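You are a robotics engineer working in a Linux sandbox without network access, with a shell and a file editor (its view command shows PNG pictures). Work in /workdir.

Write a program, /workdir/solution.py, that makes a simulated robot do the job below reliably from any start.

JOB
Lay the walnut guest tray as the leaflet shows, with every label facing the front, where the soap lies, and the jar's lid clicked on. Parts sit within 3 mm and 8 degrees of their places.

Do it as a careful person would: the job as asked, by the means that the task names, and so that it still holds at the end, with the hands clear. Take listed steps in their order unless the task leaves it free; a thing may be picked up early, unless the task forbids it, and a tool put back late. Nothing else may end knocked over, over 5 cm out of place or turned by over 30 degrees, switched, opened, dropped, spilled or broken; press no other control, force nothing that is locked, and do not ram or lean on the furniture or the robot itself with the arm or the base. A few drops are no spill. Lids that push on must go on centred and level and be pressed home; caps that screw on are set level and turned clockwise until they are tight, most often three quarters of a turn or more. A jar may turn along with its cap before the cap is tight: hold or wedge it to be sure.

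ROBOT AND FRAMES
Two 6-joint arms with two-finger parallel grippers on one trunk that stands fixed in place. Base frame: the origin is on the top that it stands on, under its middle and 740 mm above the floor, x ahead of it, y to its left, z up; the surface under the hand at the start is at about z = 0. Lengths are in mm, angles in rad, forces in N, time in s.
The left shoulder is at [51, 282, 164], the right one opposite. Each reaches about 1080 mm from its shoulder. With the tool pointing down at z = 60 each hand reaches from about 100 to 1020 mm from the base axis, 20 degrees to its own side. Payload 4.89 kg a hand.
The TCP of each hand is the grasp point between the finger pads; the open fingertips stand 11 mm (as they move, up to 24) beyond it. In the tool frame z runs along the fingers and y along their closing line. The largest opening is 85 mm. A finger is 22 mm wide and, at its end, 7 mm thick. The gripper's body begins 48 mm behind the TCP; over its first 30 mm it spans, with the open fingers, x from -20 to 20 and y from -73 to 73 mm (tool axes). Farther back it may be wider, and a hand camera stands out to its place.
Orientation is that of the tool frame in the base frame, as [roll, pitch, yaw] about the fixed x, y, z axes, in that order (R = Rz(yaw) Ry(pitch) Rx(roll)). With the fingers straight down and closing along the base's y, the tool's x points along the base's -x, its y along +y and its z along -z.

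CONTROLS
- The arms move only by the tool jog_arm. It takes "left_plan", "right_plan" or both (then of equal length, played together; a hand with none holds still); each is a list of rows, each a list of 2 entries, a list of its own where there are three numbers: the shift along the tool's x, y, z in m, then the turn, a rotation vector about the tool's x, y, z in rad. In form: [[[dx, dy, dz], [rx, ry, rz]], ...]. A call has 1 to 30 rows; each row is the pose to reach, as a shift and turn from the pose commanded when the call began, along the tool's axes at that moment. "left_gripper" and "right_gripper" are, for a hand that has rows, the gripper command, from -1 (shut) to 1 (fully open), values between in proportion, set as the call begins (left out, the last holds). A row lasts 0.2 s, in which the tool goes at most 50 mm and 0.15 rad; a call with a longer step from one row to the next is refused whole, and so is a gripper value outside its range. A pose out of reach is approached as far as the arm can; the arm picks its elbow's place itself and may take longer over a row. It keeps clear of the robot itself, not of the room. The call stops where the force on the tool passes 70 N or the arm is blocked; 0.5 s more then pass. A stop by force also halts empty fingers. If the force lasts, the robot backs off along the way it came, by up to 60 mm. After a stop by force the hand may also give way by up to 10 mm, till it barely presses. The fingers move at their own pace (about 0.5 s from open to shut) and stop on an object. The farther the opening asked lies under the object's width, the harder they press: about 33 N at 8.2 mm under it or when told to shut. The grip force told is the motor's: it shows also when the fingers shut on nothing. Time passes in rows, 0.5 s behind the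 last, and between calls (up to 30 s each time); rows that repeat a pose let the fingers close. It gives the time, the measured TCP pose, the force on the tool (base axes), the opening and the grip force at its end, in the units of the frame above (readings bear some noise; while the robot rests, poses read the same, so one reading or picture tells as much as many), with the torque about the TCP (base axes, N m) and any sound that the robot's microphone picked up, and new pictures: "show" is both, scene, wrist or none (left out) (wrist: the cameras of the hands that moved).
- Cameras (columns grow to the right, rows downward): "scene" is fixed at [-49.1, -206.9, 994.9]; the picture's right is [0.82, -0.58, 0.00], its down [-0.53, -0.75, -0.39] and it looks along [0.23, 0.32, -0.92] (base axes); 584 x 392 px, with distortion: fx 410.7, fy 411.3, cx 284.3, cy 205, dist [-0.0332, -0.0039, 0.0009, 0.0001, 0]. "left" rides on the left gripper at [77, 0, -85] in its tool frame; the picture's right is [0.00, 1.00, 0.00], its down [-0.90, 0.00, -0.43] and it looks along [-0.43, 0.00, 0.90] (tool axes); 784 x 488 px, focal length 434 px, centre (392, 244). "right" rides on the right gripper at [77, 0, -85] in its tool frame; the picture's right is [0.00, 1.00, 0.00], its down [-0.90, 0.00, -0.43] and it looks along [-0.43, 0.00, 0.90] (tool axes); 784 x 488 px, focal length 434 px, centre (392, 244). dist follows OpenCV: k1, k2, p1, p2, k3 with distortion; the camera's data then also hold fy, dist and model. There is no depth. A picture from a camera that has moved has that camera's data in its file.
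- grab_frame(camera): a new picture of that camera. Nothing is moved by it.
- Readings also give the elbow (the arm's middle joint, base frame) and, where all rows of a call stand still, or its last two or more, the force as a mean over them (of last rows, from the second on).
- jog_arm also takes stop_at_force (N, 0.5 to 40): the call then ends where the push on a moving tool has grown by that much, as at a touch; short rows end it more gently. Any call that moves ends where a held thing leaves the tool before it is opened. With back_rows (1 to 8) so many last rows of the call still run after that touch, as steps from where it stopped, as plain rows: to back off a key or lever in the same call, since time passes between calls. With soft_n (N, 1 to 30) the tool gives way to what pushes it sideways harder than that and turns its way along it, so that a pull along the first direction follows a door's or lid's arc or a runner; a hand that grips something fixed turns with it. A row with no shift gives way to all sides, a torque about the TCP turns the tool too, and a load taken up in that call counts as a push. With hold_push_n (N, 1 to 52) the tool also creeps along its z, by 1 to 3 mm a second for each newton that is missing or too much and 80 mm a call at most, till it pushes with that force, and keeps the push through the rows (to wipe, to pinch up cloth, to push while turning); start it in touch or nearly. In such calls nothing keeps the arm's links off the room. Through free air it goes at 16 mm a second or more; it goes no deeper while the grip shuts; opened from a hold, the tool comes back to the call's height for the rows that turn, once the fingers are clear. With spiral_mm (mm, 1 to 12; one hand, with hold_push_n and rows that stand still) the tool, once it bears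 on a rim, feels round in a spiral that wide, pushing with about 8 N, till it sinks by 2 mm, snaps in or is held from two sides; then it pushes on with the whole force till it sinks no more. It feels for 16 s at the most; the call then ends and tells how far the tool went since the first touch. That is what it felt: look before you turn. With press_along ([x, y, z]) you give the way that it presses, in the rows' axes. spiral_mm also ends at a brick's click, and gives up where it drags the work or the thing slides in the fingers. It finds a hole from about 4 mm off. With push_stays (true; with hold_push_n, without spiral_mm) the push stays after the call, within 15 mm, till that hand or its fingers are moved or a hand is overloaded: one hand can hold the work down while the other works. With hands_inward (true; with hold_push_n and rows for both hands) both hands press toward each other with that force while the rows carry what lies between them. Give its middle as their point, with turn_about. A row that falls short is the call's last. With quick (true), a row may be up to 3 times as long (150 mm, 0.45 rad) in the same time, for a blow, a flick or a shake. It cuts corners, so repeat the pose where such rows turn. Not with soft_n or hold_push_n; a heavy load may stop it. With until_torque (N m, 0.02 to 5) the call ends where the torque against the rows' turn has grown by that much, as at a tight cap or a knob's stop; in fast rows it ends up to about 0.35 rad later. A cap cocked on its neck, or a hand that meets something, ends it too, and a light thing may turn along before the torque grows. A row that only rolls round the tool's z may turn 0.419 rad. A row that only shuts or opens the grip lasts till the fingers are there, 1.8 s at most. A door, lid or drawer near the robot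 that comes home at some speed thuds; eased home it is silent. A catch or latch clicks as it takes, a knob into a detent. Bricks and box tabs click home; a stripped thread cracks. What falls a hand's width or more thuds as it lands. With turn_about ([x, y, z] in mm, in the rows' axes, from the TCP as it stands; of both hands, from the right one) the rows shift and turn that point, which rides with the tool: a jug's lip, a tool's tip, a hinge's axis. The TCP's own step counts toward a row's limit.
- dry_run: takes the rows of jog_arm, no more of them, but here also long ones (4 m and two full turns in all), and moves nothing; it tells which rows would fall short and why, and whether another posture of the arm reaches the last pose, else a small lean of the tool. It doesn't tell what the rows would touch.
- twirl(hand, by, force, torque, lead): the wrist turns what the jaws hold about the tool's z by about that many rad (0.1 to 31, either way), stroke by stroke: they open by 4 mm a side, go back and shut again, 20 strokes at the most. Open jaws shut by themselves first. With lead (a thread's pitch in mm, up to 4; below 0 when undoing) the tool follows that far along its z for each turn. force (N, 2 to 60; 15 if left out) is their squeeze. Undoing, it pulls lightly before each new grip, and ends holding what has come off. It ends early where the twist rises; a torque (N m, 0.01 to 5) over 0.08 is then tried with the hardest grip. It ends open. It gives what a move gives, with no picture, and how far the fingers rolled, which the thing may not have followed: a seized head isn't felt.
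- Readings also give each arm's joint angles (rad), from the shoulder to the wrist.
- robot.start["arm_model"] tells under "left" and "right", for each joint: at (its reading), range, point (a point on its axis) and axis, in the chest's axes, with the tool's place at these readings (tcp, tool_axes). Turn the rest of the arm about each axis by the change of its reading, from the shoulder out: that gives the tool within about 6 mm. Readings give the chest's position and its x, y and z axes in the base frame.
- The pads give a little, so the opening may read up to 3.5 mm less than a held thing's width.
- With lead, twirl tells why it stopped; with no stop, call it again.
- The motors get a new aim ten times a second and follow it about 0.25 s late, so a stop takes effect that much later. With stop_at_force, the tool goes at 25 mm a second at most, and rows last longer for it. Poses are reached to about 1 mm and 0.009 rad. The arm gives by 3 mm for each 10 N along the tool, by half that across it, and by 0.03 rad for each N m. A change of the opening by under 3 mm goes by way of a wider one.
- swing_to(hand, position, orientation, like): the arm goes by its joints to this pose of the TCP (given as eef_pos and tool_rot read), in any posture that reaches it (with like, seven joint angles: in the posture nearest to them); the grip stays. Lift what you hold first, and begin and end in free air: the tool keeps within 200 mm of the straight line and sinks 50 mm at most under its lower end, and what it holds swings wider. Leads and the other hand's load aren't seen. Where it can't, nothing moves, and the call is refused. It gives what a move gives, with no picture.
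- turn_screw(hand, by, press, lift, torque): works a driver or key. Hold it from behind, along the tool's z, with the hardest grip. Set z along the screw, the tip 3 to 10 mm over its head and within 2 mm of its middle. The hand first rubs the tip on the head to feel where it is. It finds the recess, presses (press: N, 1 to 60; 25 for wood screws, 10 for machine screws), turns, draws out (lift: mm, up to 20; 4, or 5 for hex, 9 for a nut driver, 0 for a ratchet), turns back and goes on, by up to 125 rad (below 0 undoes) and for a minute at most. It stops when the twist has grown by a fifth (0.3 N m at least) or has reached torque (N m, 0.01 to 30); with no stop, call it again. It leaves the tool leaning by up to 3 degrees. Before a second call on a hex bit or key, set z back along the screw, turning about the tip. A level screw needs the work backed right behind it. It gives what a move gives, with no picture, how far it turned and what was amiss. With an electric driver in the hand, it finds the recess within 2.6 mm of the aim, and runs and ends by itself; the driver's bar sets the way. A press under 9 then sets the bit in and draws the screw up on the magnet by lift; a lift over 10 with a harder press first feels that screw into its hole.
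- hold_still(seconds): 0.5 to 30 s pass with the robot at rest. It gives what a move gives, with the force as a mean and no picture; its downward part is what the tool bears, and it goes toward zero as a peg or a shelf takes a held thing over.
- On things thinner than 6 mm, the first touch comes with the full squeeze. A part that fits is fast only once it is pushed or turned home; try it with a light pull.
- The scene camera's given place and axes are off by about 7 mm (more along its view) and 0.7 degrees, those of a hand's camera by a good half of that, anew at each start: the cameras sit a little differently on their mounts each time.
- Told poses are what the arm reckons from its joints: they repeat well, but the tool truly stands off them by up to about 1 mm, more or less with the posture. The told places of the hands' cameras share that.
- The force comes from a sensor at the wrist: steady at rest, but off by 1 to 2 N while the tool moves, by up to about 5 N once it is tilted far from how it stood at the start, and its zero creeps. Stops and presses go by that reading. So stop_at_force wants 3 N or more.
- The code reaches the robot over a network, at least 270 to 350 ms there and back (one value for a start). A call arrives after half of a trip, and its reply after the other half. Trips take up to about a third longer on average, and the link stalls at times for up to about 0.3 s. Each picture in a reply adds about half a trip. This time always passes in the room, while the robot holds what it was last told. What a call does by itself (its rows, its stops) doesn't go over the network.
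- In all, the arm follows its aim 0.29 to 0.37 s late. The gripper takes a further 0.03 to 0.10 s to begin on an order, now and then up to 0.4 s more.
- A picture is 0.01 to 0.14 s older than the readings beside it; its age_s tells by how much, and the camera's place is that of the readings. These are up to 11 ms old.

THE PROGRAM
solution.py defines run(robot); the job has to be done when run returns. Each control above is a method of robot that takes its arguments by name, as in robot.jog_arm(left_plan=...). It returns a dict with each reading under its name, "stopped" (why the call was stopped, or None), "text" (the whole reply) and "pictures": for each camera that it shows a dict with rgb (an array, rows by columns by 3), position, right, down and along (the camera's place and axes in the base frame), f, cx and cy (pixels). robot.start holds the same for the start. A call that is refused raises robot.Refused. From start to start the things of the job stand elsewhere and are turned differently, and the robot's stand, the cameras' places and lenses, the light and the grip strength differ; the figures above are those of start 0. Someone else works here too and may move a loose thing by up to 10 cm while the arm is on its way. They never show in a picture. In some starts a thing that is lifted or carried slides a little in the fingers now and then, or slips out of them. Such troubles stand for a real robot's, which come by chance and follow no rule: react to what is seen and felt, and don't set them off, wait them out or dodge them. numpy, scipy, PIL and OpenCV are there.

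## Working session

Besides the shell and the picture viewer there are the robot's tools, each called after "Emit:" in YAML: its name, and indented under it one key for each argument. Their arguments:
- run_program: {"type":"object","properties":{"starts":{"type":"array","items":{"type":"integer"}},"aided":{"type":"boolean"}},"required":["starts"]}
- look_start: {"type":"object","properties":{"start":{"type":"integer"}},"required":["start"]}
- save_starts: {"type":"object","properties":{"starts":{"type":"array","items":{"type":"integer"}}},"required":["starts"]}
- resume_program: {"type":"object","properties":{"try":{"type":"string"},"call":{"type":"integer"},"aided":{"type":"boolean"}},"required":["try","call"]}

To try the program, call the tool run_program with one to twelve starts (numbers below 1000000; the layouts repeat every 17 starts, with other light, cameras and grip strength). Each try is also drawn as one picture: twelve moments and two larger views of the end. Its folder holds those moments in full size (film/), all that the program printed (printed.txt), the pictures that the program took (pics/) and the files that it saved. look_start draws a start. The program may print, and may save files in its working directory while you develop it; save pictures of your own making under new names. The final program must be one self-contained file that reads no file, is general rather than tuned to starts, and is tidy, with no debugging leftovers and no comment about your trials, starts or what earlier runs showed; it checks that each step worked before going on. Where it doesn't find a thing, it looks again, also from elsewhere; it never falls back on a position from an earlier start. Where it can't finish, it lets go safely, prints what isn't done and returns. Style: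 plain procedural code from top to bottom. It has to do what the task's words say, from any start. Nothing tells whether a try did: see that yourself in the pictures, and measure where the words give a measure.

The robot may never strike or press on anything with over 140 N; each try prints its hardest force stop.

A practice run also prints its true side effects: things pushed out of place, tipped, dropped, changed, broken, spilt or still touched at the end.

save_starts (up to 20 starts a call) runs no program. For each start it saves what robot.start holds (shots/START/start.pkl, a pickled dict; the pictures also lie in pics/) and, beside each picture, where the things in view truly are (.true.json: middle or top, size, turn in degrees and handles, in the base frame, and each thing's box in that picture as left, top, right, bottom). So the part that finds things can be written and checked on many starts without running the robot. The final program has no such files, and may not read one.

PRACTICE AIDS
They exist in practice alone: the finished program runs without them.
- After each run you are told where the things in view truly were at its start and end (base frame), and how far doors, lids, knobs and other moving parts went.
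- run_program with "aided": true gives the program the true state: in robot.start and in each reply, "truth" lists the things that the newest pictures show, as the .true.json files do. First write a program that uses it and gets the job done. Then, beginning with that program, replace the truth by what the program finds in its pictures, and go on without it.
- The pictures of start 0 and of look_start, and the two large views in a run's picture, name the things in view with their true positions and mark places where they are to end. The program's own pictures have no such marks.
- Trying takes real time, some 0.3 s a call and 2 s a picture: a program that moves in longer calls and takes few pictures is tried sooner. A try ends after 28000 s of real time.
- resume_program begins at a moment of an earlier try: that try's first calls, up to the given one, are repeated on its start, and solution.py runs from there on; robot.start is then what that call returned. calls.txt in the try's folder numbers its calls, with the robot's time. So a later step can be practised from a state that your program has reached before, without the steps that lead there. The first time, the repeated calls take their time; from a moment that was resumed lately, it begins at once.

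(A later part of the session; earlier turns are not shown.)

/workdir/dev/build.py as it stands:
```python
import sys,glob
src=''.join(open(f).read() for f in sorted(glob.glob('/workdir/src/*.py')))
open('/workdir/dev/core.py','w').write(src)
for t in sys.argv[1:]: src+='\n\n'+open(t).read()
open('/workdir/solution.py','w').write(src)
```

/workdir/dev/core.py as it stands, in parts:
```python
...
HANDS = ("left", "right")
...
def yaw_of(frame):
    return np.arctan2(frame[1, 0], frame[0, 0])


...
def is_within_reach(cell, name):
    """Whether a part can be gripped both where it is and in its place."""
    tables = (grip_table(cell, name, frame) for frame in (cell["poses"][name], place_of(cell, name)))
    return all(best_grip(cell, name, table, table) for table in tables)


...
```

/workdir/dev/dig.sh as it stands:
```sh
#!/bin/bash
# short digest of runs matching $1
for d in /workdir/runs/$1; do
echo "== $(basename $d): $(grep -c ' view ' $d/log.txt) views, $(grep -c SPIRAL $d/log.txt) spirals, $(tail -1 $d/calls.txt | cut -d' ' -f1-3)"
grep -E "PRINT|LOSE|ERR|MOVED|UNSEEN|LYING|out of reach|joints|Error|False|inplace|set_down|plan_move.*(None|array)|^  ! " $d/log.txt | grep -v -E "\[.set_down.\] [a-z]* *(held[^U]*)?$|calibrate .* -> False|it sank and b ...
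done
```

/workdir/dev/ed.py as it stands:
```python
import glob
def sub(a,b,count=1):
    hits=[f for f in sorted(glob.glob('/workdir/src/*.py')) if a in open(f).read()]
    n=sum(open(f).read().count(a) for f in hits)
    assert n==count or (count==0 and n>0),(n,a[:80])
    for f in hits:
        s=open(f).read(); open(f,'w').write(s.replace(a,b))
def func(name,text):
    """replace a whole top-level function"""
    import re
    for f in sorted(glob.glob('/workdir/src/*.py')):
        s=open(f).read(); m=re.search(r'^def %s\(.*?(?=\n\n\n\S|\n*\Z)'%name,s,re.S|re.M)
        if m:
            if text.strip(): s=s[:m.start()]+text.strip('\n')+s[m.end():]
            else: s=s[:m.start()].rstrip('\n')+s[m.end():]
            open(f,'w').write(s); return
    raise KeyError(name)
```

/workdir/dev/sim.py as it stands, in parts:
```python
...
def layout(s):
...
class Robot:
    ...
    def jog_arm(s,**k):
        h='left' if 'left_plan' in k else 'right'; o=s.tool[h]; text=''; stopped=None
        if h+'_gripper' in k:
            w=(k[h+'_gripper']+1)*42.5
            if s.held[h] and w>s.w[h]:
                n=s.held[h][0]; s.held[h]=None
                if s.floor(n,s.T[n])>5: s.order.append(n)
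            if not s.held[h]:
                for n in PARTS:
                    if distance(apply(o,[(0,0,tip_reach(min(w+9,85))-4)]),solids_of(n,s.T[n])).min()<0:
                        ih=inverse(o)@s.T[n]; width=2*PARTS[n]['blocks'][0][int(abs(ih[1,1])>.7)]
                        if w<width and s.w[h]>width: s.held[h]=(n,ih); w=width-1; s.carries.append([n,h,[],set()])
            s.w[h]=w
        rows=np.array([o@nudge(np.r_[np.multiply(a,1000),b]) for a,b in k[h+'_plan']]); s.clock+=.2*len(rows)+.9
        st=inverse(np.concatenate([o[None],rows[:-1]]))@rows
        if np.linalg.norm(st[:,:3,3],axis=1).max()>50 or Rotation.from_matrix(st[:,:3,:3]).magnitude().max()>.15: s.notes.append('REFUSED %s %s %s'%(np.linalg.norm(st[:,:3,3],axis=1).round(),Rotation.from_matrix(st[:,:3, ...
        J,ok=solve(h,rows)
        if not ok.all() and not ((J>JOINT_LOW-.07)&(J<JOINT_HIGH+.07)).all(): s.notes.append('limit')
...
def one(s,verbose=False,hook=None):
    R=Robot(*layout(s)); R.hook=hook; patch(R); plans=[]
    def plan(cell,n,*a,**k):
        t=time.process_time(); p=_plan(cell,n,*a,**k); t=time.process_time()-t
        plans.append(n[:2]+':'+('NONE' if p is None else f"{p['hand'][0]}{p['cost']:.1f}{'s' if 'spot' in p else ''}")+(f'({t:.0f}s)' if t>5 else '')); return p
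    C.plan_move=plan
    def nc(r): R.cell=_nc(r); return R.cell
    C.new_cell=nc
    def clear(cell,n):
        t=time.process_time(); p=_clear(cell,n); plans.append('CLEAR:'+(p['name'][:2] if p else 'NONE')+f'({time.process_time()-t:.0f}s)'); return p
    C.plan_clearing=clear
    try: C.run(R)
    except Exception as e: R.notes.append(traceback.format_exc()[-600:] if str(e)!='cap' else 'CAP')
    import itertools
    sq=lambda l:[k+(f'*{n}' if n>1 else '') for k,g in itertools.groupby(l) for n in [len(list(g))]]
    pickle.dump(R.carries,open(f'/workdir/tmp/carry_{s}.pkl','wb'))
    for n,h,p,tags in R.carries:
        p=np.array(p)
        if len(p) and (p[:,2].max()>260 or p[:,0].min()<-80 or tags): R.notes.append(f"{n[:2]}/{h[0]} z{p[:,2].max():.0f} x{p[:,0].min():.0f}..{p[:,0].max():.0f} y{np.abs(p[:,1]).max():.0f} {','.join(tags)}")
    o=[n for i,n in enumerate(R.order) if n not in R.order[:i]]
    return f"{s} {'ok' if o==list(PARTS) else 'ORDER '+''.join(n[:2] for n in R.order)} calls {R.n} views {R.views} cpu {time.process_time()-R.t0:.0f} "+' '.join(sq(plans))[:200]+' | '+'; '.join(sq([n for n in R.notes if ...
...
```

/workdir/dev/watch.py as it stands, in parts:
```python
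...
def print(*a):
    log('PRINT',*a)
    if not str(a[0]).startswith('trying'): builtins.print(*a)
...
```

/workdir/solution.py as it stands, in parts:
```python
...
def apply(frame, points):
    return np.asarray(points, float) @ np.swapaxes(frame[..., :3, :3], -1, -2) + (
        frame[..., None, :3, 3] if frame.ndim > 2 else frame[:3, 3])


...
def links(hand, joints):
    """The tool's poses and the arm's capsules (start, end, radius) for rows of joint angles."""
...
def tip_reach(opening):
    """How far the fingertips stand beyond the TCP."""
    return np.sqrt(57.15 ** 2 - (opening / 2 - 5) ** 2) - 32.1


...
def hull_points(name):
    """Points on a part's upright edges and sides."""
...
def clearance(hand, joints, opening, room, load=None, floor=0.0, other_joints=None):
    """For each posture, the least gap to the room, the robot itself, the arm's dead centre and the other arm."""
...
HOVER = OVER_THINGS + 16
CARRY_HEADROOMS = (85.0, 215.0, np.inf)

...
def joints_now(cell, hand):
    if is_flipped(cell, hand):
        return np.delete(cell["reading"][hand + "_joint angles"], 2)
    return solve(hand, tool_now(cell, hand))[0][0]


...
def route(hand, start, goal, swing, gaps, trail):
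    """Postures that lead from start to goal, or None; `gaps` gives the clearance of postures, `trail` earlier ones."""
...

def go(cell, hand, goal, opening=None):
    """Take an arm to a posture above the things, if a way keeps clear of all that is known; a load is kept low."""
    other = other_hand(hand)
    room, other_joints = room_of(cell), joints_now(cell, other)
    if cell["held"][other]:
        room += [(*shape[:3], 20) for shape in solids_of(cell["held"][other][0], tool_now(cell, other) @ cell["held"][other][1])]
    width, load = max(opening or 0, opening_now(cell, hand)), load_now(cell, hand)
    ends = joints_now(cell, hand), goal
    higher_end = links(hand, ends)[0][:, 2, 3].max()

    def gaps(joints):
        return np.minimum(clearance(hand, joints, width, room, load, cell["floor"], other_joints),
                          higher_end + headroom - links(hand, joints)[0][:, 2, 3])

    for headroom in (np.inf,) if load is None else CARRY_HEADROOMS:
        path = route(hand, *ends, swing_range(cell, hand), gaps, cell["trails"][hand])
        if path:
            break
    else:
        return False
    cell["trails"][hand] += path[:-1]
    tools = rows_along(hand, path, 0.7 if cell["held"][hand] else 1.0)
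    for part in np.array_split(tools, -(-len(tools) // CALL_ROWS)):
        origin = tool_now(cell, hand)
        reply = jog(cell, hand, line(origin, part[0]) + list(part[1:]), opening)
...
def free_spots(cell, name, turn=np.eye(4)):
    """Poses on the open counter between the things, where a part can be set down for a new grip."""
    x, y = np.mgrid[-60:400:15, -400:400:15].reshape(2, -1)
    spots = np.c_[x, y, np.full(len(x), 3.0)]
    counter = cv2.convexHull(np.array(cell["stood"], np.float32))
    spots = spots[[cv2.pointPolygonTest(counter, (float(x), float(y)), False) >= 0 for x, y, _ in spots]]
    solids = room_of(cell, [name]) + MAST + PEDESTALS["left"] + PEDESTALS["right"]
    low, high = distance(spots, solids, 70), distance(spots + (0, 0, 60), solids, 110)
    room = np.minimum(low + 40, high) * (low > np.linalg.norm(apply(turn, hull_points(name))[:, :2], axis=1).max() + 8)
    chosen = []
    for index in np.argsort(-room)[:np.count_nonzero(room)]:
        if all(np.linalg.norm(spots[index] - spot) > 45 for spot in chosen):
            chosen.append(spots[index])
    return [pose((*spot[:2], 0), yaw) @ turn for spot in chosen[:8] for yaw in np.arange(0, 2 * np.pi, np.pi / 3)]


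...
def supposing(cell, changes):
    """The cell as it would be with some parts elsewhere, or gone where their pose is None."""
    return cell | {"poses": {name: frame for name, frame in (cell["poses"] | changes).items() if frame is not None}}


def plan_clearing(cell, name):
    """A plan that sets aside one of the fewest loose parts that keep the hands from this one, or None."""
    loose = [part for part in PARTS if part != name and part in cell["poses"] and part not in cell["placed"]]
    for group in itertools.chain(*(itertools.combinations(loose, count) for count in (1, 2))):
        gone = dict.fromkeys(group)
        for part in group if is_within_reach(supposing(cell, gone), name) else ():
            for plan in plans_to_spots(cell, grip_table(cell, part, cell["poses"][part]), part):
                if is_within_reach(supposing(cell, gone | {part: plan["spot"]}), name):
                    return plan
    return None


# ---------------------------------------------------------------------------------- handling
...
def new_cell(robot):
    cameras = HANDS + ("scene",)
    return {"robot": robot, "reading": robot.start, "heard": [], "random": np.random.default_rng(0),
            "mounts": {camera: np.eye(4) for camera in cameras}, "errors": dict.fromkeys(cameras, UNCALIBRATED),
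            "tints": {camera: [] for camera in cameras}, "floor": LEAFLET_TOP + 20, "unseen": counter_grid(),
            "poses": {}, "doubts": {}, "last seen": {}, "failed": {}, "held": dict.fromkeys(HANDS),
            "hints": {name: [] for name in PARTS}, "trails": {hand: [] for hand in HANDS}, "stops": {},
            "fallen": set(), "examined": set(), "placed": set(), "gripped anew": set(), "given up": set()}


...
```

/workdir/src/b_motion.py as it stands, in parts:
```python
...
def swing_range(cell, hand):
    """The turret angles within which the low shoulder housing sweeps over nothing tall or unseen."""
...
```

```bash
cd /workdir; grep -H "plan_move lid -> ('lid', '[a-z]*', [3-9]" runs/0[23]*/log.txt | cut -c1-140 | tail; for d in runs/03[3-8]*; do s=${d##*start}; if [ $((s % 17)) = 5 ]; then echo $d; grep "plan_move lid\|PRINT" $d/log.txt | cut -c1-130; fi; done; 
cat > tmp/t43.py <<'E'
import sys; sys.path.insert(0,'/workdir/dev')
from sim import *
import sim
_pc=sim._clear; n=[0]
def pc(cell,name):
    p=_pc(cell,name); n[0]+=1
    builtins.print('clear',name,'reach now',is_within_reach(cell,name),p and (p['name'],p['hand'],cell['poses'][p['name']][:3,3].round(),p['spot'][:3,3]),[np.round(swing_range(cell,h),2) for h in HANDS],{k:round(v,1) for k,v in cell['doubts'].items()},cell['examined'])
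    if n[0]>3: pickle.dump({k:v for k,v in cell.items() if k!='robot'},open('tmp/cell.pkl','wb')); raise RuntimeError('cap')
    return p
sim._clear=pc
builtins.print({n:(f[:3,3].round(),round(np.degrees(yaw_of(f)))) for n,f in layout(int(sys.argv[1]))[0].items()})
builtins.print(one(int(sys.argv[1])))
E
timeout 300 python tmp/t43.py 1006
```

```text
runs/028_start141/log.txt: plan_move lid -> ('lid', 'right', 3.31, 'tilt', 0.3, '') | call 613 clock 1617.1 cpu 11
runs/028_start141/log.txt: plan_move lid -> ('lid', 'right', 4.27, 'tilt', 0.8, array([300., -55.,   0.])) | call 719 clock 1967.0 cpu 11
runs/028_start141/log.txt: plan_move lid -> ('lid', 'right', 4.27, 'tilt', 0.8, array([300., -55.,   0.])) | call 726 clock 2000.3 cpu 11
runs/028_start147/log.txt: plan_move lid -> ('lid', 'right', 3.26, 'tilt', 0.3, '') | call 525 clock 1366.2 cpu 8
runs/028_start147/log.txt: plan_move lid -> ('lid', 'right', 3.42, 'tilt', 0.3, array([ 15., 215.,   0.])) | call 559 clock 1454.8 cpu 9
runs/028_start147/log.txt: plan_move lid -> ('lid', 'right', 3.46, 'tilt', 0.3, array([ 15., 215.,   0.])) | call 566 clock 1488.8 cpu 8
runs/029_start158/log.txt: plan_move lid -> ('lid', 'right', 3.56, 'tilt', 0.3, '') | call 453 clock 1183.2 cpu 9
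runs/029_start158/log.txt: plan_move lid -> ('lid', 'right', 3.52, 'tilt', 0.3, '') | call 459 clock 1205.7 cpu 9
runs/037_start311/log.txt: plan_move lid -> ('lid', 'left', 3.3, 'tilt', 0.3, '') | call 404 clock 1003.4 cpu 9
runs/037_start311/log.txt: plan_move lid -> ('lid', 'left', 3.3, 'tilt', 0.3, '') | call 411 clock 1031.8 cpu 9
runs/037_start311
PRINT trying again: the jar slipped out of the fingers
PRINT trying again: the jar slipped out of the fingers
 plan_move lid -> ('lid', 'left', 3.3, 'tilt', 0.3, '') | call 404 clock 1003.4 cpu 9
 plan_move lid -> ('lid', 'left', 3.3, 'tilt', 0.3, '') | call 411 clock 1031.8 cpu 9
PRINT The guest tray is laid.
{'tray': (array([ 181., -185.,    0.]), -88), 'soap': (array([137., 246.,   4.]), -43), 'jar': (array([136., 173.,   4.]), 117), 'lid': (array([120.,  88.,   4.]), -90), 'leaflet': (array([430., -97.,   0.]), -100), 'supply': (array([159., 187.,   0.]), -90), 'rinse': (array([187., 384.,   0.]), -132), 'dental kit': (array([293., 330.,   0.]), -1), 'shower cap': (array([165.,  -1.,   0.]), -152), 'lotion': (array([ 30., 264.,   0.]), 53)}
clear lotion reach now False ('dental kit', 'right', array([293., 330.,   0.]), array([330., 200.,   0.])) [array([-0.84, -0.2 ]), array([-2.85,  2.85])] {'leaflet': np.float64(2.8), 'tray': np.float64(1.2), 'supply': np.float64(1.6), 'dental kit': np.float64(2.8), 'shower cap': np.float64(1.7), 'lid': np.float64(1.1), 'jar': np.float64(1.5), 'rinse': np.float64(5.3), 'soap': np.float64(2.3), 'lotion': np.float64(5.3)} set()
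clear lotion reach now False ('dental kit', 'right', array([293., 330.,   0.]), array([330., 200.,   0.])) [array([-0.88, -0.2 ]), array([-2.85,  2.85])] {'leaflet': np.float64(2.8), 'tray': np.float64(1.2), 'supply': np.float64(1.6), 'dental kit': 1.0, 'shower cap': np.float64(1.7), 'lid': np.float64(1.1), 'jar': np.float64(1.5), 'rinse': np.float64(1.1), 'soap': np.float64(2.3), 'lotion': np.float64(5.3)} {'dental kit'}
clear lotion reach now False ('dental kit', 'right', array([330., 200.,   0.]), array([330., 200.,   0.])) [array([-0.88, -0.2 ]), array([-2.85,  2.85])] {'leaflet': np.float64(2.8), 'tray': np.float64(1.2), 'supply': np.float64(1.6), 'dental kit': np.float64(0.8), 'shower cap': np.float64(1.7), 'lid': np.float64(1.1), 'jar': np.float64(1.5), 'rinse': np.float64(1.4), 'soap': np.float64(1.6), 'lotion': np.float64(5.3)} {'dental kit'}
clear lotion reach now False ('dental kit', 'right', array([330., 200.,   0.]), array([330., 200.,   0.])) [array([-0.88, -0.2 ]), array([-2.85,  2.85])] {'leaflet': np.float64(2.8), 'tray': np.float64(1.2), 'supply': np.float64(1.6), 'dental kit': np.float64(0.8), 'shower cap': np.float64(1.7), 'lid': np.float64(1.1), 'jar': np.float64(1.5), 'rinse': np.float64(1.4), 'soap': np.float64(1.6), 'lotion': np.float64(5.3)} {'dental kit'}
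1006 ORDER  calls 98 views 24 cpu 43 lo:NONE CLEAR:de(7s) lo:NONE CLEAR:de(7s) lo:NONE CLEAR:de(7s) lo:NONE | CAP
```

```bash
cd /workdir; cut -c1-330 tmp/sim_a.txt | tail -n +20; pkill -f dev/sim.py; python - <<'E'
import sys; sys.path.insert(0,'dev')
from ed import *
sub("CARRY_HEADROOMS = (85.0, 215.0, np.inf)","CARRY_LEEWAYS = (85.0, 215.0, np.inf)")
sub("""    ends = joints_now(cell, hand), goal
    higher_end = links(hand, ends)[0][:, 2, 3].max()

    def gaps(joints):
        return np.minimum(clearance(hand, joints, width, room, load, cell["floor"], other_joints),
                          higher_end + headroom - links(hand, joints)[0][:, 2, 3])

    for headroom in (np.inf,) if load is None else CARRY_HEADROOMS:
        path = route(hand, *ends, swing_range(cell, hand), gaps, cell["trails"][hand])
""","""    start = joints_now(cell, hand)
    ends = links(hand, [start, goal])[0][:, :3, 3]

    def gaps(joints):
        places = links(hand, joints)[0][:, :3, 3]
        strayed = np.maximum(places[:, 2] - ends[:, 2].max(), -2 * depth_within(places, [*cell["stood"], *ends[:, :2]]))
        return np.minimum(clearance(hand, joints, width, room, load, cell["floor"], other_joints), leeway - strayed)

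    for leeway in (np.inf,) if load is None else CARRY_LEEWAYS:
        path = route(hand, start, goal, swing_range(cell, hand), gaps, cell["trails"][hand])
""")
sub('''"""Take an arm to a posture above the things, if a way keeps clear of all that is known; a load is kept low."""''',
    '''"""Take an arm to a posture, if a way keeps clear of all that is known; a load stays low over the counter if it can."""''')
sub('''def go(cell, hand, goal, opening=None):''','''def depth_within(points, spots):
    """How far points lie inside the outline round these spots, as seen from above."""
    hull = cv2.convexHull(np.array(spots, np.float32))
    return np.array([cv2.pointPolygonTest(hull, (float(x), float(y)), True) for x, y, _ in points])


def go(cell, hand, goal, opening=None):''')
sub("""    counter = cv2.convexHull(np.array(cell["stood"], np.float32))
    spots = spots[[cv2.pointPolygonTest(counter, (float(x), float(y)), False) >= 0 for x, y, _ in spots]]
""","""    spots = spots[depth_within(spots, cell["stood"]) >= 0]
""")
sub("""    room = np.minimum(low + 40, high) * (low > np.linalg.norm(apply(turn, hull_points(name))[:, :2], axis=1).max() + 8)
""","""    room = np.min([low + 40, high, depth_within(spots, cell["stood"]) + 70], axis=0)
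    room *= low > np.linalg.norm(apply(turn, hull_points(name))[:, :2], axis=1).max() + 8
""")
sub("""                if is_within_reach(supposing(cell, gone | {part: plan["spot"]}), name):
                    return plan
""","""                if is_within_reach(supposing(cell, gone | {part: plan["spot"]}), name):
                    if np.linalg.norm((plan["spot"] - cell["poses"][part])[:2, 3]) < 10:
                        break
                    return plan
""")
sub('''"poses": {}, "doubts": {}, "last seen": {}, "failed": {}, "held": dict.fromkeys(HANDS),''','''"poses": {}, "doubts": {}, "stood": [], "last seen": {}, "failed": {}, "held": dict.fromkeys(HANDS),''')
E
python dev/build.py; awk 'length>132' solution.py
python - <<'E'
s=open('/workdir/dev/sim.py').read()
s=s.replace("if len(p) and (p[:,2].max()>260 or p[:,0].min()<-80 or tags)","if len(p) and (p[:,2].max()>230 or p[:,0].min()<-60 or p[:,0].max()>400 or 'UP' in tags)")
s=s.replace("apply(o,[(0,0,tip_reach(min(w+9,85))-4)])","apply(o,[(x,0,tip_reach(min(w+9,85))-2) for x in (-10,0,10)])")
s=s.replace("''}\")+(f'({t","''}\"+(f\"@{p['spot'][0,3]:.0f},{p['spot'][1,3]:.0f}\" if 'spot' in p else ''))+(f'({t")
open('/workdir/dev/sim.py','w').write(s)
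E
(timeout 3000 python dev/sim.py "list(range(17))+[1006]" > tmp/sim_b.txt 2>&1 &) ; sleep 570; cut -c1-330 tmp/sim_b.txt
```

```text
1019 ok calls 315 views 70 cpu 57 lo:r0.8*2 ri:l0.8*2 de:l0.8*2 sh:l0.9*2 so:r2.4s*2 so:l1.2 ja:r0.8*2 li:r1.6*2 | so/l z148 x95..360 y200 other
1020 ok calls 280 views 66 cpu 49 lo:r0.8*2 ri:r0.8*2 de:l0.8*2 sh:l0.9*2 so:l1.9*2 ja:r0.8*2 li:r1.6*2 | so/l z181 x139..205 y291 other
1021 ok calls 303 views 69 cpu 54 lo:l0.8*2 ri:l0.8*2 de:l0.8*2 sh:r1.0*2 so:r2.4s*2 so:l1.2 ja:r0.8*2 li:l1.6*2 | 
1022 ok calls 318 views 72 cpu 54 lo:l0.8*2 ri:r0.8*2 de:l1.0*2 sh:r2.2s*2 sh:l0.8 so:r2.2s*2 so:l1.2 ja:r0.8*2 li:l1.6*2 | so/l z141 x163..300 y268 other
1 ok calls 304 views 71 cpu 53 lo:r0.9*2 ri:r0.8*2 de:l0.8*2 sh:l0.8*2 so:r2.4s@285,-40*2 so:l1.2 ja:r0.8*2 li:r1.6*2 | 
0 ok calls 302 views 68 cpu 53 lo:r0.8*2 ri:r0.8*2 de:r0.9*2 sh:l0.8*2 so:r2.4s@285,-40*2 so:l1.2 ja:r0.8*2 li:l1.6*2 | 
2 ok calls 291 views 68 cpu 48 lo:r0.8*2 ri:r0.8*2 de:l0.8*2 sh:l0.8*2 so:r2.2s@360,335*2 so:l1.2 ja:r0.8*2 li:l1.6*2 | de/l z211 x221..438 y384 ; so/l z176 x157..412 y335 
4 ok calls 292 views 69 cpu 53 lo:r0.8*2 ri:l0.8*2 de:l0.8*2 sh:l0.8*2 so:r2.2s@285,-100*2 so:l1.2 ja:r0.8*2 li:l1.6*2 | 
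3 ok calls 365 views 80 cpu 158 lo:NONE CLEAR:de(1s) lo:r5.3 lo:r5.5 lo:r5.6 lo:NONE CLEAR:de(1s) lo:r0.9 ri:l0.8*2 de:l0.8 sh:l0.8*2 so:r2.1s@330,215*2 so:l1.2 ja:r0.8*2 li:r1.6*2 | there is no clear way to the lotion*2; sh/l z205 x195..402 y334 
5 ok calls 297 views 69 cpu 67 lo:l0.8*2 ri:l3.6s@315,185*2 ri:r0.8 de:l0.8*2 sh:l0.8*2 so:r1.5*2 ja:r0.8*2 li:r3.5(8s)*2 | 
6 ok calls 304 views 69 cpu 59 lo:r0.9*2 ri:l0.8*2 de:l0.8*2 sh:r0.8*2 so:r2.3s@330,200*2 so:l1.2 ja:r0.8*2 li:r1.6*2 | 
7 ok calls 308 views 69 cpu 58 lo:r1.0*2 ri:r1.5*2 de:r2.3*2 sh:l0.8*2 so:r2.3s@255,-70*2 so:l1.2 ja:r0.8*2 li:l1.6*2 | 
8 ok calls 295 views 70 cpu 55 lo:l0.8*2 ri:l0.8*2 de:l0.8*2 sh:l0.8*2 so:r2.3s@315,185*2 so:l1.2 ja:r0.8*2 li:l1.6*2 | 
9 ok calls 303 views 70 cpu 56 lo:l0.8*2 ri:r0.8*2 de:r0.8*2 sh:r0.8*2 so:r2.3s@315,-40*2 so:l1.2 ja:l0.9*2 li:r1.6*2 | 
10 ok calls 299 views 68 cpu 54 lo:l0.9*2 ri:l0.8*2 de:l0.9*2 sh:l0.8*2 so:r2.4s@300,-40*2 so:l1.2 ja:r0.9*2 li:r1.6*2 | 
11 ok calls 270 views 64 cpu 47 lo:r0.8*2 ri:r0.8*2 de:r1.4*2 sh:l1.0*2 so:l1.3*2 ja:r0.8*2 li:l2.1*2 | 
12 ok calls 277 views 65 cpu 50 lo:l0.8*2 ri:r0.9*2 de:r0.8*2 sh:l1.0*2 so:l1.3*2 ja:l0.8*2 li:l1.6*2 | 
13 ok calls 300 views 69 cpu 53 lo:r0.8*2 ri:l1.1*2 de:l0.9*2 sh:l0.9*2 so:r2.2s@330,170*2 so:l1.2 ja:r0.8*2 li:l1.6*2 | 
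14 ok calls 293 views 69 cpu 56 lo:r0.8*2 ri:r0.8*2 de:l1.1*2 sh:l0.8*2 so:r2.4s@270,380*2 so:l1.2 ja:r0.8*2 li:r2.3*2 | 
15 ok calls 283 views 68 cpu 51 lo:l2.0s@315,-10*2 lo:l0.9 ri:l0.8*2 de:l0.8*2 sh:r0.8*2 so:r1.4*2 ja:l0.9*2 li:l1.6*2 | 
16 ok calls 327 views 73 cpu 63 lo:r1.0*2 ri:r0.8*2 de:r1.7*2 sh:r2.0s@345,200*2 sh:l0.8 so:r2.4s@345,200*2 so:l1.2 ja:r0.8*2 li:l1.6*2 | 
```

```bash
cd /workdir; tail -1 tmp/sim_b.txt | cut -c1-400; pkill -f dev/sim.py; cp -r src tmp/src_040; python dev/build.py dev/watch.py; df -h . | tail -1
```

```text
16 ok calls 327 views 73 cpu 63 lo:r1.0*2 ri:r0.8*2 de:r1.7*2 sh:r2.0s@345,200*2 sh:l0.8 so:r2.4s@345,200*2 so:l1.2 ja:r0.8*2 li:l1.6*2 | 
/dev/vda        252G   12G   70G  15% /
```

Emit:
run_program:
  starts: [407,412,413,414,415,416,420,421,424,427,428,445]
  aided: true

```text
start 407: the program ran to its end; ended at 1055 s after 424 calls; force stops 0; side effects: none; picture: runs/040_start407/film.png
truly, at the start (base frame, mm): walnut guest tray middle [143.0, -154.0, 11.0], turned -92.0 degrees; body lotion bottle middle [371.0, 245.0, 41.0], turned 159.0 degrees; mouth rinse bottle middle [268.0, -123.0, 41.0], turned 121.0 degrees; dental kit carton middle [-34.0, 232.0, 45.0], turned 128.0 degrees; shower cap carton middle [215.0, 378.0, 31.0], turned -135.0 degrees; wrapped face soap middle [124.0, 285.0, 19.0], turned -90.0 degrees; cotton pad jar middle [138.0, 196.0, 27.0], turned 68.0 degrees; bamboo jar lid middle [143.0, 113.0, 13.0], turned 111.0 degrees; guest tray leaflet middle [447.0, -118.0, 133.0], turned -79.0 degrees; white supply tray middle [160.0, 190.0, 7.0], turned -90.0 degrees
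truly, at the end (base frame, mm): walnut guest tray middle [142.0, -152.0, 11.0], turned -92.0 degrees; body lotion bottle middle [176.0, -55.0, 47.0], turned -93.0 degrees; mouth rinse bottle middle [175.0, -108.0, 47.0], turned -92.0 degrees; dental kit carton middle [171.0, -173.0, 51.0], turned -92.0 degrees; shower cap carton middle [170.0, -245.0, 37.0], turned -92.0 degrees; wrapped face soap middle [108.0, -206.0, 21.0], turned -93.0 degrees; cotton pad jar middle [117.0, -80.0, 29.0], turned -137.0 degrees; bamboo jar lid middle [117.0, -80.0, 54.0], turned -169.0 degrees
The guest tray is laid.

start 412: the program ran to its end; ended at 818 s after 353 calls; force stops 0; side effects: none; picture: runs/040_start412/film.png
truly, at the start (base frame, mm): walnut guest tray middle [135.0, -176.0, 11.0], turned -79.0 degrees; body lotion bottle middle [298.0, 137.0, 41.0], turned 16.0 degrees; mouth rinse bottle middle [301.0, -141.0, 41.0], turned -173.0 degrees; dental kit carton middle [-31.0, 111.0, 45.0], turned -120.0 degrees; shower cap carton middle [282.0, 21.0, 31.0], turned 6.0 degrees; wrapped face soap middle [122.0, 199.0, 19.0], turned -53.0 degrees; cotton pad jar middle [125.0, 103.0, 27.0], turned 0.0 degrees; bamboo jar lid middle [126.0, 40.0, 13.0], turned -90.0 degrees; guest tray leaflet middle [470.0, 25.0, 133.0], turned -81.0 degrees
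truly, at the end (base frame, mm): walnut guest tray middle [135.0, -176.0, 11.0], turned -79.0 degrees; body lotion bottle middle [146.0, -74.0, 47.0], turned -79.0 degrees; mouth rinse bottle middle [156.0, -125.0, 47.0], turned -79.0 degrees; dental kit carton middle [169.0, -189.0, 51.0], turned -78.0 degrees; shower cap carton middle [182.0, -258.0, 37.0], turned -79.0 degrees; wrapped face soap middle [115.0, -236.0, 21.0], turned -79.0 degrees; cotton pad jar middle [94.0, -112.0, 29.0], turned 72.0 degrees; bamboo jar lid middle [94.0, -112.0, 54.0], turned -40.0 degrees
The guest tray is laid.

start 413: the program ran to its end; ended at 860 s after 372 calls; force stops 0; side effects: none; picture: runs/040_start413/film.png
truly, at the start (base frame, mm): walnut guest tray middle [135.0, -121.0, 11.0], turned -97.0 degrees; body lotion bottle middle [283.0, 259.0, 41.0], turned 156.0 degrees; dental kit carton middle [169.0, 97.0, 49.0], turned -112.0 degrees; shower cap carton middle [264.0, 80.0, 31.0], turned 150.0 degrees; wrapped face soap middle [98.0, 249.0, 19.0], turned 37.0 degrees; cotton pad jar middle [110.0, 180.0, 27.0], turned -84.0 degrees; bamboo jar lid middle [105.0, 65.0, 13.0], turned 141.0 degrees; guest tray leaflet middle [496.0, 3.0, 133.0], turned -90.0 degrees
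truly, at the end (base frame, mm): walnut guest tray middle [135.0, -121.0, 11.0], turned -97.0 degrees; body lotion bottle middle [178.0, -28.0, 47.0], turned -97.0 degrees; mouth rinse bottle middle [171.0, -80.0, 47.0], turned -97.0 degrees; dental kit carton middle [164.0, -145.0, 51.0], turned -97.0 degrees; shower cap carton middle [155.0, -215.0, 37.0], turned -97.0 degrees; wrapped face soap middle [98.0, -172.0, 21.0], turned -97.0 degrees; cotton pad jar middle [116.0, -47.0, 29.0], turned -77.0 degrees; bamboo jar lid middle [116.0, -47.0, 54.0], turned -120.0 degrees
The guest tray is laid.

start 414: the program ran to its end; ended at 833 s after 365 calls; force stops 0; side effects: none; picture: runs/040_start414/film.png
truly, at the start (base frame, mm): walnut guest tray middle [175.0, -166.0, 11.0], turned -32.0 degrees; body lotion bottle middle [-54.0, 203.0, 41.0], turned -66.0 degrees; mouth rinse bottle middle [371.0, 243.0, 41.0], turned -155.0 degrees; dental kit carton middle [312.0, 159.0, 45.0], turned 19.0 degrees; shower cap carton middle [214.0, 198.0, 35.0], turned 171.0 degrees; wrapped face soap middle [129.0, 271.0, 19.0], turned -94.0 degrees; cotton pad jar middle [124.0, 167.0, 27.0], turned -94.0 degrees; bamboo jar lid middle [118.0, 77.0, 13.0], turned -94.0 degrees; guest tray leaflet middle [478.0, -81.0, 133.0], turned -98.0 degrees
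truly, at the end (base frame, mm): walnut guest tray middle [174.0, -165.0, 11.0], turned -31.0 degrees; body lotion bottle middle [107.0, -87.0, 47.0], turned -31.0 degrees; mouth rinse bottle middle [152.0, -116.0, 47.0], turned -32.0 degrees; dental kit carton middle [208.0, -150.0, 51.0], turned -32.0 degrees; shower cap carton middle [266.0, -186.0, 37.0], turned -32.0 degrees; wrapped face soap middle [205.0, -220.0, 21.0], turned -31.0 degrees; cotton pad jar middle [99.0, -153.0, 29.0], turned -24.0 degrees; bamboo jar lid middle [98.0, -153.0, 55.0], turned 164.0 degrees
The guest tray is laid.

start 415: the program ran to its end; ended at 886 s after 372 calls; force stops 0; side effects: none; picture: runs/040_start415/film.png
truly, at the start (base frame, mm): walnut guest tray middle [178.0, -223.0, 11.0], turned 141.0 degrees; body lotion bottle middle [59.0, 194.0, 41.0], turned 143.0 degrees; mouth rinse bottle middle [281.0, 51.0, 41.0], turned -62.0 degrees; dental kit carton middle [-26.0, 259.0, 45.0], turned 113.0 degrees; shower cap carton middle [323.0, 225.0, 31.0], turned -5.0 degrees; wrapped face soap middle [143.0, 293.0, 19.0], turned 109.0 degrees; cotton pad jar middle [126.0, 180.0, 27.0], turned -90.0 degrees; bamboo jar lid middle [133.0, 108.0, 13.0], turned -131.0 degrees; guest tray leaflet middle [472.0, -100.0, 133.0], turned -97.0 degrees
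truly, at the end (base frame, mm): walnut guest tray middle [180.0, -223.0, 11.0], turned 141.0 degrees; body lotion bottle middle [236.0, -309.0, 47.0], turned 141.0 degrees; mouth rinse bottle middle [196.0, -275.0, 47.0], turned 140.0 degrees; dental kit carton middle [146.0, -234.0, 51.0], turned 141.0 degrees; shower cap carton middle [90.0, -191.0, 37.0], turned 141.0 degrees; wrapped face soap middle [156.0, -165.0, 21.0], turned 141.0 degrees; cotton pad jar middle [253.0, -246.0, 29.0], turned -23.0 degrees; bamboo jar lid middle [253.0, -246.0, 54.0], turned 98.0 degrees
The guest tray is laid.

start 416: the program ran to its end; ended at 1047 s after 433 calls; force stops 0; side effects: none; picture: runs/040_start416/film.png
truly, at the start (base frame, mm): walnut guest tray middle [143.0, -151.0, 11.0], turned -96.0 degrees; body lotion bottle middle [-35.0, 142.0, 41.0], turned -158.0 degrees; mouth rinse bottle middle [270.0, -51.0, 41.0], turned -22.0 degrees; dental kit carton middle [249.0, 136.0, 45.0], turned 10.0 degrees; shower cap carton middle [359.0, 211.0, 31.0], turned 105.0 degrees; wrapped face soap middle [105.0, 262.0, 19.0], turned -89.0 degrees; cotton pad jar middle [109.0, 157.0, 27.0], turned -89.0 degrees; bamboo jar lid middle [111.0, 67.0, 13.0], turned -89.0 degrees; guest tray leaflet middle [461.0, -105.0, 133.0], turned -82.0 degrees
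truly, at the end (base frame, mm): walnut guest tray middle [142.0, -152.0, 11.0], turned -96.0 degrees; body lotion bottle middle [184.0, -58.0, 47.0], turned -96.0 degrees; mouth rinse bottle middle [178.0, -111.0, 47.0], turned -96.0 degrees; dental kit carton middle [171.0, -175.0, 51.0], turned -96.0 degrees; shower cap carton middle [164.0, -244.0, 37.0], turned -96.0 degrees; wrapped face soap middle [106.0, -203.0, 21.0], turned -97.0 degrees; cotton pad jar middle [123.0, -78.0, 29.0], turned 99.0 degrees; bamboo jar lid middle [123.0, -78.0, 54.0], turned -132.0 degrees
while recovering: the rinse slipped out of the fingers
The guest tray is laid.

start 420: the program ran to its end; ended at 1000 s after 406 calls; force stops 0; side effects: none; picture: runs/040_start420/film.png
truly, at the start (base frame, mm): walnut guest tray middle [168.0, 119.0, 11.0], turned 84.0 degrees; body lotion bottle middle [90.0, -117.0, 45.0], turned 2.0 degrees; mouth rinse bottle middle [43.0, 164.0, 41.0], turned -16.0 degrees; dental kit carton middle [334.0, -273.0, 45.0], turned -83.0 degrees; shower cap carton middle [-3.0, -211.0, 31.0], turned 0.0 degrees; wrapped face soap middle [176.0, -285.0, 19.0], turned 90.0 degrees; cotton pad jar middle [155.0, -177.0, 27.0], turned 87.0 degrees; bamboo jar lid middle [174.0, -90.0, 13.0], turned 90.0 degrees
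truly, at the end (base frame, mm): walnut guest tray middle [168.0, 118.0, 11.0], turned 84.0 degrees; body lotion bottle middle [128.0, 23.0, 47.0], turned 84.0 degrees; mouth rinse bottle middle [132.0, 76.0, 47.0], turned 85.0 degrees; dental kit carton middle [138.0, 140.0, 51.0], turned 84.0 degrees; shower cap carton middle [146.0, 210.0, 37.0], turned 84.0 degrees; wrapped face soap middle [204.0, 170.0, 21.0], turned 84.0 degrees; cotton pad jar middle [189.0, 45.0, 29.0], turned 176.0 degrees; bamboo jar lid middle [189.0, 45.0, 54.0], turned 10.0 degrees
The guest tray is laid.

start 421: the program ran to its end; ended at 926 s after 382 calls; force stops 0; side effects: none; picture: runs/040_start421/film.png
truly, at the start (base frame, mm): walnut guest tray middle [108.0, -180.0, 11.0], turned -85.0 degrees; body lotion bottle middle [309.0, 302.0, 41.0], turned 177.0 degrees; mouth rinse bottle middle [385.0, 114.0, 41.0], turned -121.0 degrees; dental kit carton middle [15.0, 116.0, 45.0], turned 156.0 degrees; shower cap carton middle [221.0, -136.0, 31.0], turned 107.0 degrees; wrapped face soap middle [124.0, 235.0, 19.0], turned -90.0 degrees; cotton pad jar middle [134.0, 119.0, 27.0], turned -10.0 degrees; bamboo jar lid middle [126.0, 40.0, 13.0], turned -90.0 degrees; guest tray leaflet middle [421.0, -149.0, 133.0], turned -94.0 degrees; white supply tray middle [160.0, 140.0, 7.0], turned -90.0 degrees
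truly, at the end (base frame, mm): walnut guest tray middle [109.0, -178.0, 11.0], turned -85.0 degrees; body lotion bottle middle [130.0, -78.0, 47.0], turned -85.0 degrees; mouth rinse bottle middle [135.0, -131.0, 47.0], turned -85.0 degrees; dental kit carton middle [141.0, -195.0, 51.0], turned -85.0 degrees; shower cap carton middle [148.0, -265.0, 37.0], turned -85.0 degrees; wrapped face soap middle [83.0, -235.0, 21.0], turned -84.0 degrees; cotton pad jar middle [75.0, -110.0, 29.0], turned -100.0 degrees; bamboo jar lid middle [75.0, -110.0, 54.0], turned -161.0 degrees
The guest tray is laid.

start 424: the program ran to its end; ended at 873 s after 386 calls; force stops 0; side effects: none; picture: runs/040_start424/film.png
truly, at the start (base frame, mm): walnut guest tray middle [143.0, -154.0, 11.0], turned -92.0 degrees; body lotion bottle middle [371.0, 245.0, 41.0], turned 159.0 degrees; mouth rinse bottle middle [268.0, -123.0, 41.0], turned 121.0 degrees; dental kit carton middle [-34.0, 232.0, 45.0], turned 128.0 degrees; shower cap carton middle [215.0, 378.0, 31.0], turned -135.0 degrees; wrapped face soap middle [124.0, 285.0, 19.0], turned -90.0 degrees; cotton pad jar middle [138.0, 196.0, 27.0], turned 68.0 degrees; bamboo jar lid middle [143.0, 113.0, 13.0], turned 111.0 degrees; guest tray leaflet middle [447.0, -118.0, 133.0], turned -79.0 degrees; white supply tray middle [160.0, 190.0, 7.0], turned -90.0 degrees
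truly, at the end (base frame, mm): walnut guest tray middle [143.0, -153.0, 11.0], turned -92.0 degrees; body lotion bottle middle [177.0, -56.0, 47.0], turned -91.0 degrees; mouth rinse bottle middle [175.0, -109.0, 47.0], turned -92.0 degrees; dental kit carton middle [173.0, -174.0, 51.0], turned -92.0 degrees; shower cap carton middle [171.0, -245.0, 37.0], turned -93.0 degrees; wrapped face soap middle [111.0, -207.0, 21.0], turned -92.0 degrees; cotton pad jar middle [117.0, -81.0, 29.0], turned -156.0 degrees; bamboo jar lid middle [117.0, -80.0, 55.0], turned 136.0 degrees
The guest tray is laid.

start 427: the program ran to its end; ended at 810 s after 344 calls; force stops 0; side effects: none; picture: runs/040_start427/film.png
truly, at the start (base frame, mm): walnut guest tray middle [191.0, -200.0, 11.0], turned -93.0 degrees; body lotion bottle middle [288.0, 246.0, 41.0], turned 55.0 degrees; mouth rinse bottle middle [212.0, 77.0, 45.0], turned -12.0 degrees; dental kit carton middle [379.0, 384.0, 45.0], turned -52.0 degrees; shower cap carton middle [126.0, 7.0, 31.0], turned 164.0 degrees; wrapped face soap middle [153.0, 267.0, 19.0], turned -102.0 degrees; cotton pad jar middle [134.0, 164.0, 27.0], turned -102.0 degrees; bamboo jar lid middle [101.0, 93.0, 13.0], turned -151.0 degrees; guest tray leaflet middle [491.0, -28.0, 133.0], turned -88.0 degrees
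truly, at the end (base frame, mm): walnut guest tray middle [191.0, -200.0, 11.0], turned -93.0 degrees; body lotion bottle middle [226.0, -104.0, 47.0], turned -92.0 degrees; mouth rinse bottle middle [224.0, -157.0, 47.0], turned -93.0 degrees; dental kit carton middle [222.0, -221.0, 51.0], turned -93.0 degrees; shower cap carton middle [217.0, -291.0, 37.0], turned -93.0 degrees; wrapped face soap middle [158.0, -253.0, 21.0], turned -93.0 degrees; cotton pad jar middle [168.0, -128.0, 29.0], turned 81.0 degrees; bamboo jar lid middle [168.0, -128.0, 54.0], turned -163.0 degrees
The guest tray is laid.

start 428: the program ran to its end; ended at 1169 s after 430 calls; force stops 0; side effects: none; picture: runs/040_start428/film.png
truly, at the start (base frame, mm): walnut guest tray middle [167.0, -161.0, 11.0], turned -92.0 degrees; body lotion bottle middle [-20.0, 264.0, 41.0], turned -84.0 degrees; mouth rinse bottle middle [369.0, 212.0, 41.0], turned 126.0 degrees; shower cap carton middle [330.0, 334.0, 31.0], turned -89.0 degrees; wrapped face soap middle [141.0, 260.0, 19.0], turned -107.0 degrees; cotton pad jar middle [125.0, 176.0, 27.0], turned -90.0 degrees; bamboo jar lid middle [126.0, 86.0, 13.0], turned -90.0 degrees; guest tray leaflet middle [408.0, -105.0, 133.0], turned -107.0 degrees
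truly, at the end (base frame, mm): walnut guest tray middle [164.0, -161.0, 11.0], turned -93.0 degrees; body lotion bottle middle [201.0, -64.0, 47.0], turned -93.0 degrees; mouth rinse bottle middle [197.0, -117.0, 47.0], turned -94.0 degrees; dental kit carton middle [194.0, -182.0, 51.0], turned -93.0 degrees; shower cap carton middle [190.0, -252.0, 37.0], turned -93.0 degrees; wrapped face soap middle [130.0, -214.0, 21.0], turned -93.0 degrees; cotton pad jar middle [140.0, -89.0, 29.0], turned 101.0 degrees; bamboo jar lid middle [140.0, -89.0, 54.0], turned 57.0 degrees
The guest tray is laid.

start 445: the program ran to its end; ended at 1034 s after 441 calls; force stops 0; side effects: none; picture: runs/040_start445/film.png
truly, at the start (base frame, mm): walnut guest tray middle [167.0, -161.0, 11.0], turned -92.0 degrees; body lotion bottle middle [-20.0, 264.0, 41.0], turned -84.0 degrees; mouth rinse bottle middle [369.0, 212.0, 41.0], turned 126.0 degrees; dental kit carton middle [211.0, 377.0, 45.0], turned -164.0 degrees; shower cap carton middle [330.0, 334.0, 31.0], turned -89.0 degrees; wrapped face soap middle [141.0, 260.0, 19.0], turned -107.0 degrees; cotton pad jar middle [125.0, 176.0, 27.0], turned -90.0 degrees; bamboo jar lid middle [126.0, 86.0, 13.0], turned -90.0 degrees; guest tray leaflet middle [408.0, -105.0, 133.0], turned -107.0 degrees
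truly, at the end (base frame, mm): walnut guest tray middle [167.0, -162.0, 11.0], turned -92.0 degrees; body lotion bottle middle [201.0, -65.0, 47.0], turned -92.0 degrees; mouth rinse bottle middle [199.0, -117.0, 47.0], turned -92.0 degrees; dental kit carton middle [196.0, -183.0, 51.0], turned -92.0 degrees; shower cap carton middle [195.0, -252.0, 37.0], turned -93.0 degrees; wrapped face soap middle [133.0, -215.0, 21.0], turned -92.0 degrees; cotton pad jar middle [142.0, -89.0, 29.0], turned -89.0 degrees; bamboo jar lid middle [142.0, -89.0, 54.0], turned 129.0 degrees
The guest tray is laid.
```

```bash
cd /workdir; python dev/build.py; dev/dig.sh "040_start*" 130 14
```

```text
== 040_start407: 93 views, 1 spirals, 424 1055.2 s
plan_move shower cap -> ('shower cap', 'right', 1.96, 'tilt', 0.3, array([345., 200.,   0.])) | call 169 clock 415.0 cpu 2
plan_move shower cap -> ('shower cap', 'right', 1.96, 'tilt', 0.3, array([345., 200.,   0.])) | call 178 clock 443.1 cpu 2
! 196 483.8 ['heard: thud', 'stopped in row 2 (right hand): the held thing left the tool; the commanded pose is now the measured o
LOSE shower cap [344.53 200.27  90.87]
PRINT trying again: the shower cap slipped out of the fingers
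plan_move soap -> ('soap', 'right', 2.36, 'tilt', 0.3, array([345., 200.,   0.])) | call 249 clock 617.3 cpu 2
plan_move soap -> ('soap', 'right', 2.38, 'tilt', 0.3, array([345., 200.,   0.])) | call 261 clock 663.7 cpu 2
set_down right -> True | call 285 clock 719.0 cpu 1
PRINT trying again: the left hand met something
view 61  l ['take'] soli MOVED soap[-67.  -5.  -0.]
PRINT trying again: the soap has been moved
== 040_start412: 82 views, 0 spirals, 353 818.1 s
view 12  s ['overview'] letrsurideshsolilo MOVED rinse[  6. -12.   0.]
view 12 again s ['overview'] letrsurideshsoliloja MOVED rinse[-9. 11.  0.]
! 68 183.5 ['stopped in row 5 (left hand): the held thing left the tool; the commanded pose is now the measured one']
LOSE lotion [297.79 136.89 113.7 ]
PRINT trying again: the lotion slipped out of the fingers
== 040_start413: 82 views, 0 spirals, 372 860.2 s
plan_move rinse -> ('rinse', 'left', 4.07, 'tilt', 0.8, array([315., -25.,   0.])) | call 92 clock 230.4 cpu 2
plan_move rinse -> ('rinse', 'left', 3.56, 'tilt', 0.8, array([315., 185.,   0.])) | call 101 clock 258.4 cpu 2
set_down left -> True | call 124 clock 312.1 cpu 2
PRINT trying again: there is no clear way to the place of the soap
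set_down right -> True | call 257 clock 591.6 cpu 1
== 040_start414: 82 views, 0 spirals, 365 832.5 s
plan_move soap -> ('soap', 'right', 2.33, 'tilt', 0.3, array([345., 215.,   0.])) | call 216 clock 503.8 cpu 2
plan_move soap -> ('soap', 'right', 2.33, 'tilt', 0.3, array([345., 215.,   0.])) | call 224 clock 526.2 cpu 2
set_down right -> True | call 246 clock 570.8 cpu 0
== 040_start415: 82 views, 1 spirals, 372 885.4 s
plan_move soap -> ('soap', 'right', 2.28, 'tilt', 0.3, array([270., -70.,   0.])) | call 214 clock 505.8 cpu 2
plan_move soap -> ('soap', 'right', 2.28, 'tilt', 0.3, array([255., -70.,   0.])) | call 227 clock 550.1 cpu 2
set_down right -> True | call 251 clock 605.2 cpu 1
== 040_start416: 99 views, 1 spirals, 433 1046.7 s
view 17  l ['examine'] sudesolilo ERR supply 7/3
view 19  l ['take'] susoloja ERR supply 7/3
PRINT trying again: the rinse has slid too far in the fingers
! 122 290.7 ['heard: thud', 'stopped in row 16 (right hand): the held thing left the tool; the commanded pose is now the measured 
LOSE rinse [ 283.46 -114.83  116.69]
PRINT while recovering: the rinse slipped out of the fingers
plan_move rinse -> ('rinse', 'left', 1.05, 'tilt', 1.57, array([268.5 , -86.42,  15.  ])) | call 134 clock 318.7 cpu 22
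plan_move rinse -> ('rinse', 'left', 1.05, 'tilt', 1.57, array([268.5 , -86.42,  15.  ])) | call 141 clock 368.7 cpu 23
set_down left -> True | call 159 clock 428.0 cpu 1
plan_move rinse -> ('rinse', 'right', 3.34, 'tilt', 0.8, array([ 285., -115.,    0.])) | call 159 clock 428.0 cpu 2
set_down right -> True | call 183 clock 483.4 cpu 1
plan_move soap -> ('soap', 'right', 2.33, 'tilt', 0.3, array([315., 185.,   0.])) | call 288 clock 706.3 cpu 2
plan_move soap -> ('soap', 'right', 2.33, 'tilt', 0.3, array([315., 185.,   0.])) | call 297 clock 738.1 cpu 2
set_down right -> True | call 320 clock 783.2 cpu 1
== 040_start420: 96 views, 1 spirals, 406 1000.2 s
view 8  r ['survey'] trsuridesoli MOVED rinse[-14.  19.   0.] ERR rinse 20/11
view 12  l ['survey'] ridelija MOVED rinse[ 15. -21.  -0.]
view 15  r ['survey'] sudeshsolija MOVED dental kit[ 7. -9.  0.]
LOSE lid [173.33 -89.44   4.  ]
PRINT trying again: the lid has been moved
== 040_start421: 86 views, 2 spirals, 382 925.8 s
plan_move soap -> ('soap', 'right', 2.24, 'tilt', 0.0, array([330., 170.,   0.])) | call 203 clock 481.8 cpu 2
plan_move soap -> ('soap', 'right', 2.25, 'tilt', 0.0, array([330., 170.,   0.])) | call 210 clock 504.6 cpu 2
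set_down right -> True | call 228 clock 540.4 cpu 0
! 280 675.8 ['stopped in row 5 (right hand): the held thing left the tool; the commanded pose is now the measured one']
LOSE jar [134.07 119.11 115.7 ]
PRINT trying again: the jar slipped out of the fingers
== 040_start424: 86 views, 0 spirals, 386 872.9 s
view 8  s ['overview'] letrsurideshliloja MOVED lotion[-19.   8.   0.]
view 8 again s ['overview'] letrsurideshliloja MOVED lotion[ 15. -12.   0.]
plan_move shower cap -> ('shower cap', 'right', 1.96, 'tilt', 0.3, array([345., 200.,   0.])) | call 163 clock 362.6 cpu 2
plan_move shower cap -> ('shower cap', 'right', 1.96, 'tilt', 0.3, array([345., 200.,   0.])) | call 172 clock 395.3 cpu 2
set_down right -> True | call 195 clock 443.6 cpu 1
plan_move soap -> ('soap', 'right', 2.35, 'tilt', 0.3, array([345., 200.,   0.])) | call 226 clock 504.4 cpu 2
plan_move soap -> ('soap', 'right', 2.36, 'tilt', 0.3, array([345., 200.,   0.])) | call 235 clock 531.5 cpu 2
view 50  r ['take'] so MOVED soap[87. -4. -0.]
PRINT trying again: the soap has been moved
plan_move soap -> ('soap', 'right', 2.28, 'tilt', 0.3, array([345., 200.,   0.])) | call 250 clock 570.6 cpu 2
set_down right -> True | call 275 clock 627.6 cpu 0
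== 040_start427: 80 views, 0 spirals, 344 810.2 s
plan_move soap -> ('soap', 'right', 2.22, 'tilt', 0.0, array([360., 335.,   0.])) | call 200 clock 466.4 cpu 2
plan_move soap -> ('soap', 'right', 2.16, 'tilt', 0.0, array([360., 335.,   0.])) | call 209 clock 496.4 cpu 2
set_down right -> True | call 231 clock 540.1 cpu 0
== 040_start428: 90 views, 1 spirals, 430 1168.9 s
PRINT trying again: there is no clear way to the lotion
plan_move lotion -> None | call 93 clock 367.3 cpu 0
plan_move lotion -> None | call 103 clock 403.7 cpu 0
set_down right -> True | call 126 clock 451.6 cpu 1
plan_move soap -> ('soap', 'right', 2.14, 'tilt', 0.0, array([330., 215.,   0.])) | call 291 clock 847.5 cpu 2
set_down right -> True | call 314 clock 898.6 cpu 0
== 040_start445: 95 views, 0 spirals, 441 1034.0 s
plan_move lotion -> None | call 36 clock 95.2 cpu 0
plan_move lotion -> None | call 46 clock 127.7 cpu 0
PRINT trying again: there is too little room beside the dental kit
plan_move lotion -> None | call 57 clock 161.1 cpu 0
set_down right -> True | call 83 clock 223.3 cpu 1
inplace shower cap None
plan_move soap -> ('soap', 'right', 2.12, 'tilt', 0.0, array([330., 215.,   0.])) | call 249 clock 583.0 cpu 2
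! 263 614.9 ['stopped in row 5 (right hand): the held thing left the tool; the commanded pose is now the measured one']
LOSE soap [141.22 260.35 113.9 ]
PRINT trying again: the soap slipped out of the fingers
plan_move soap -> ('soap', 'right', 2.19, 'tilt', 0.0, array([330., 215.,   0.])) | call 280 clock 657.0 cpu 2
plan_move soap -> ('soap', 'right', 2.18, 'tilt', 0.0, array([330., 230.,   0.])) | call 290 clock 699.7 cpu 2
set_down right -> True | call 314 clock 752.2 cpu 0
```

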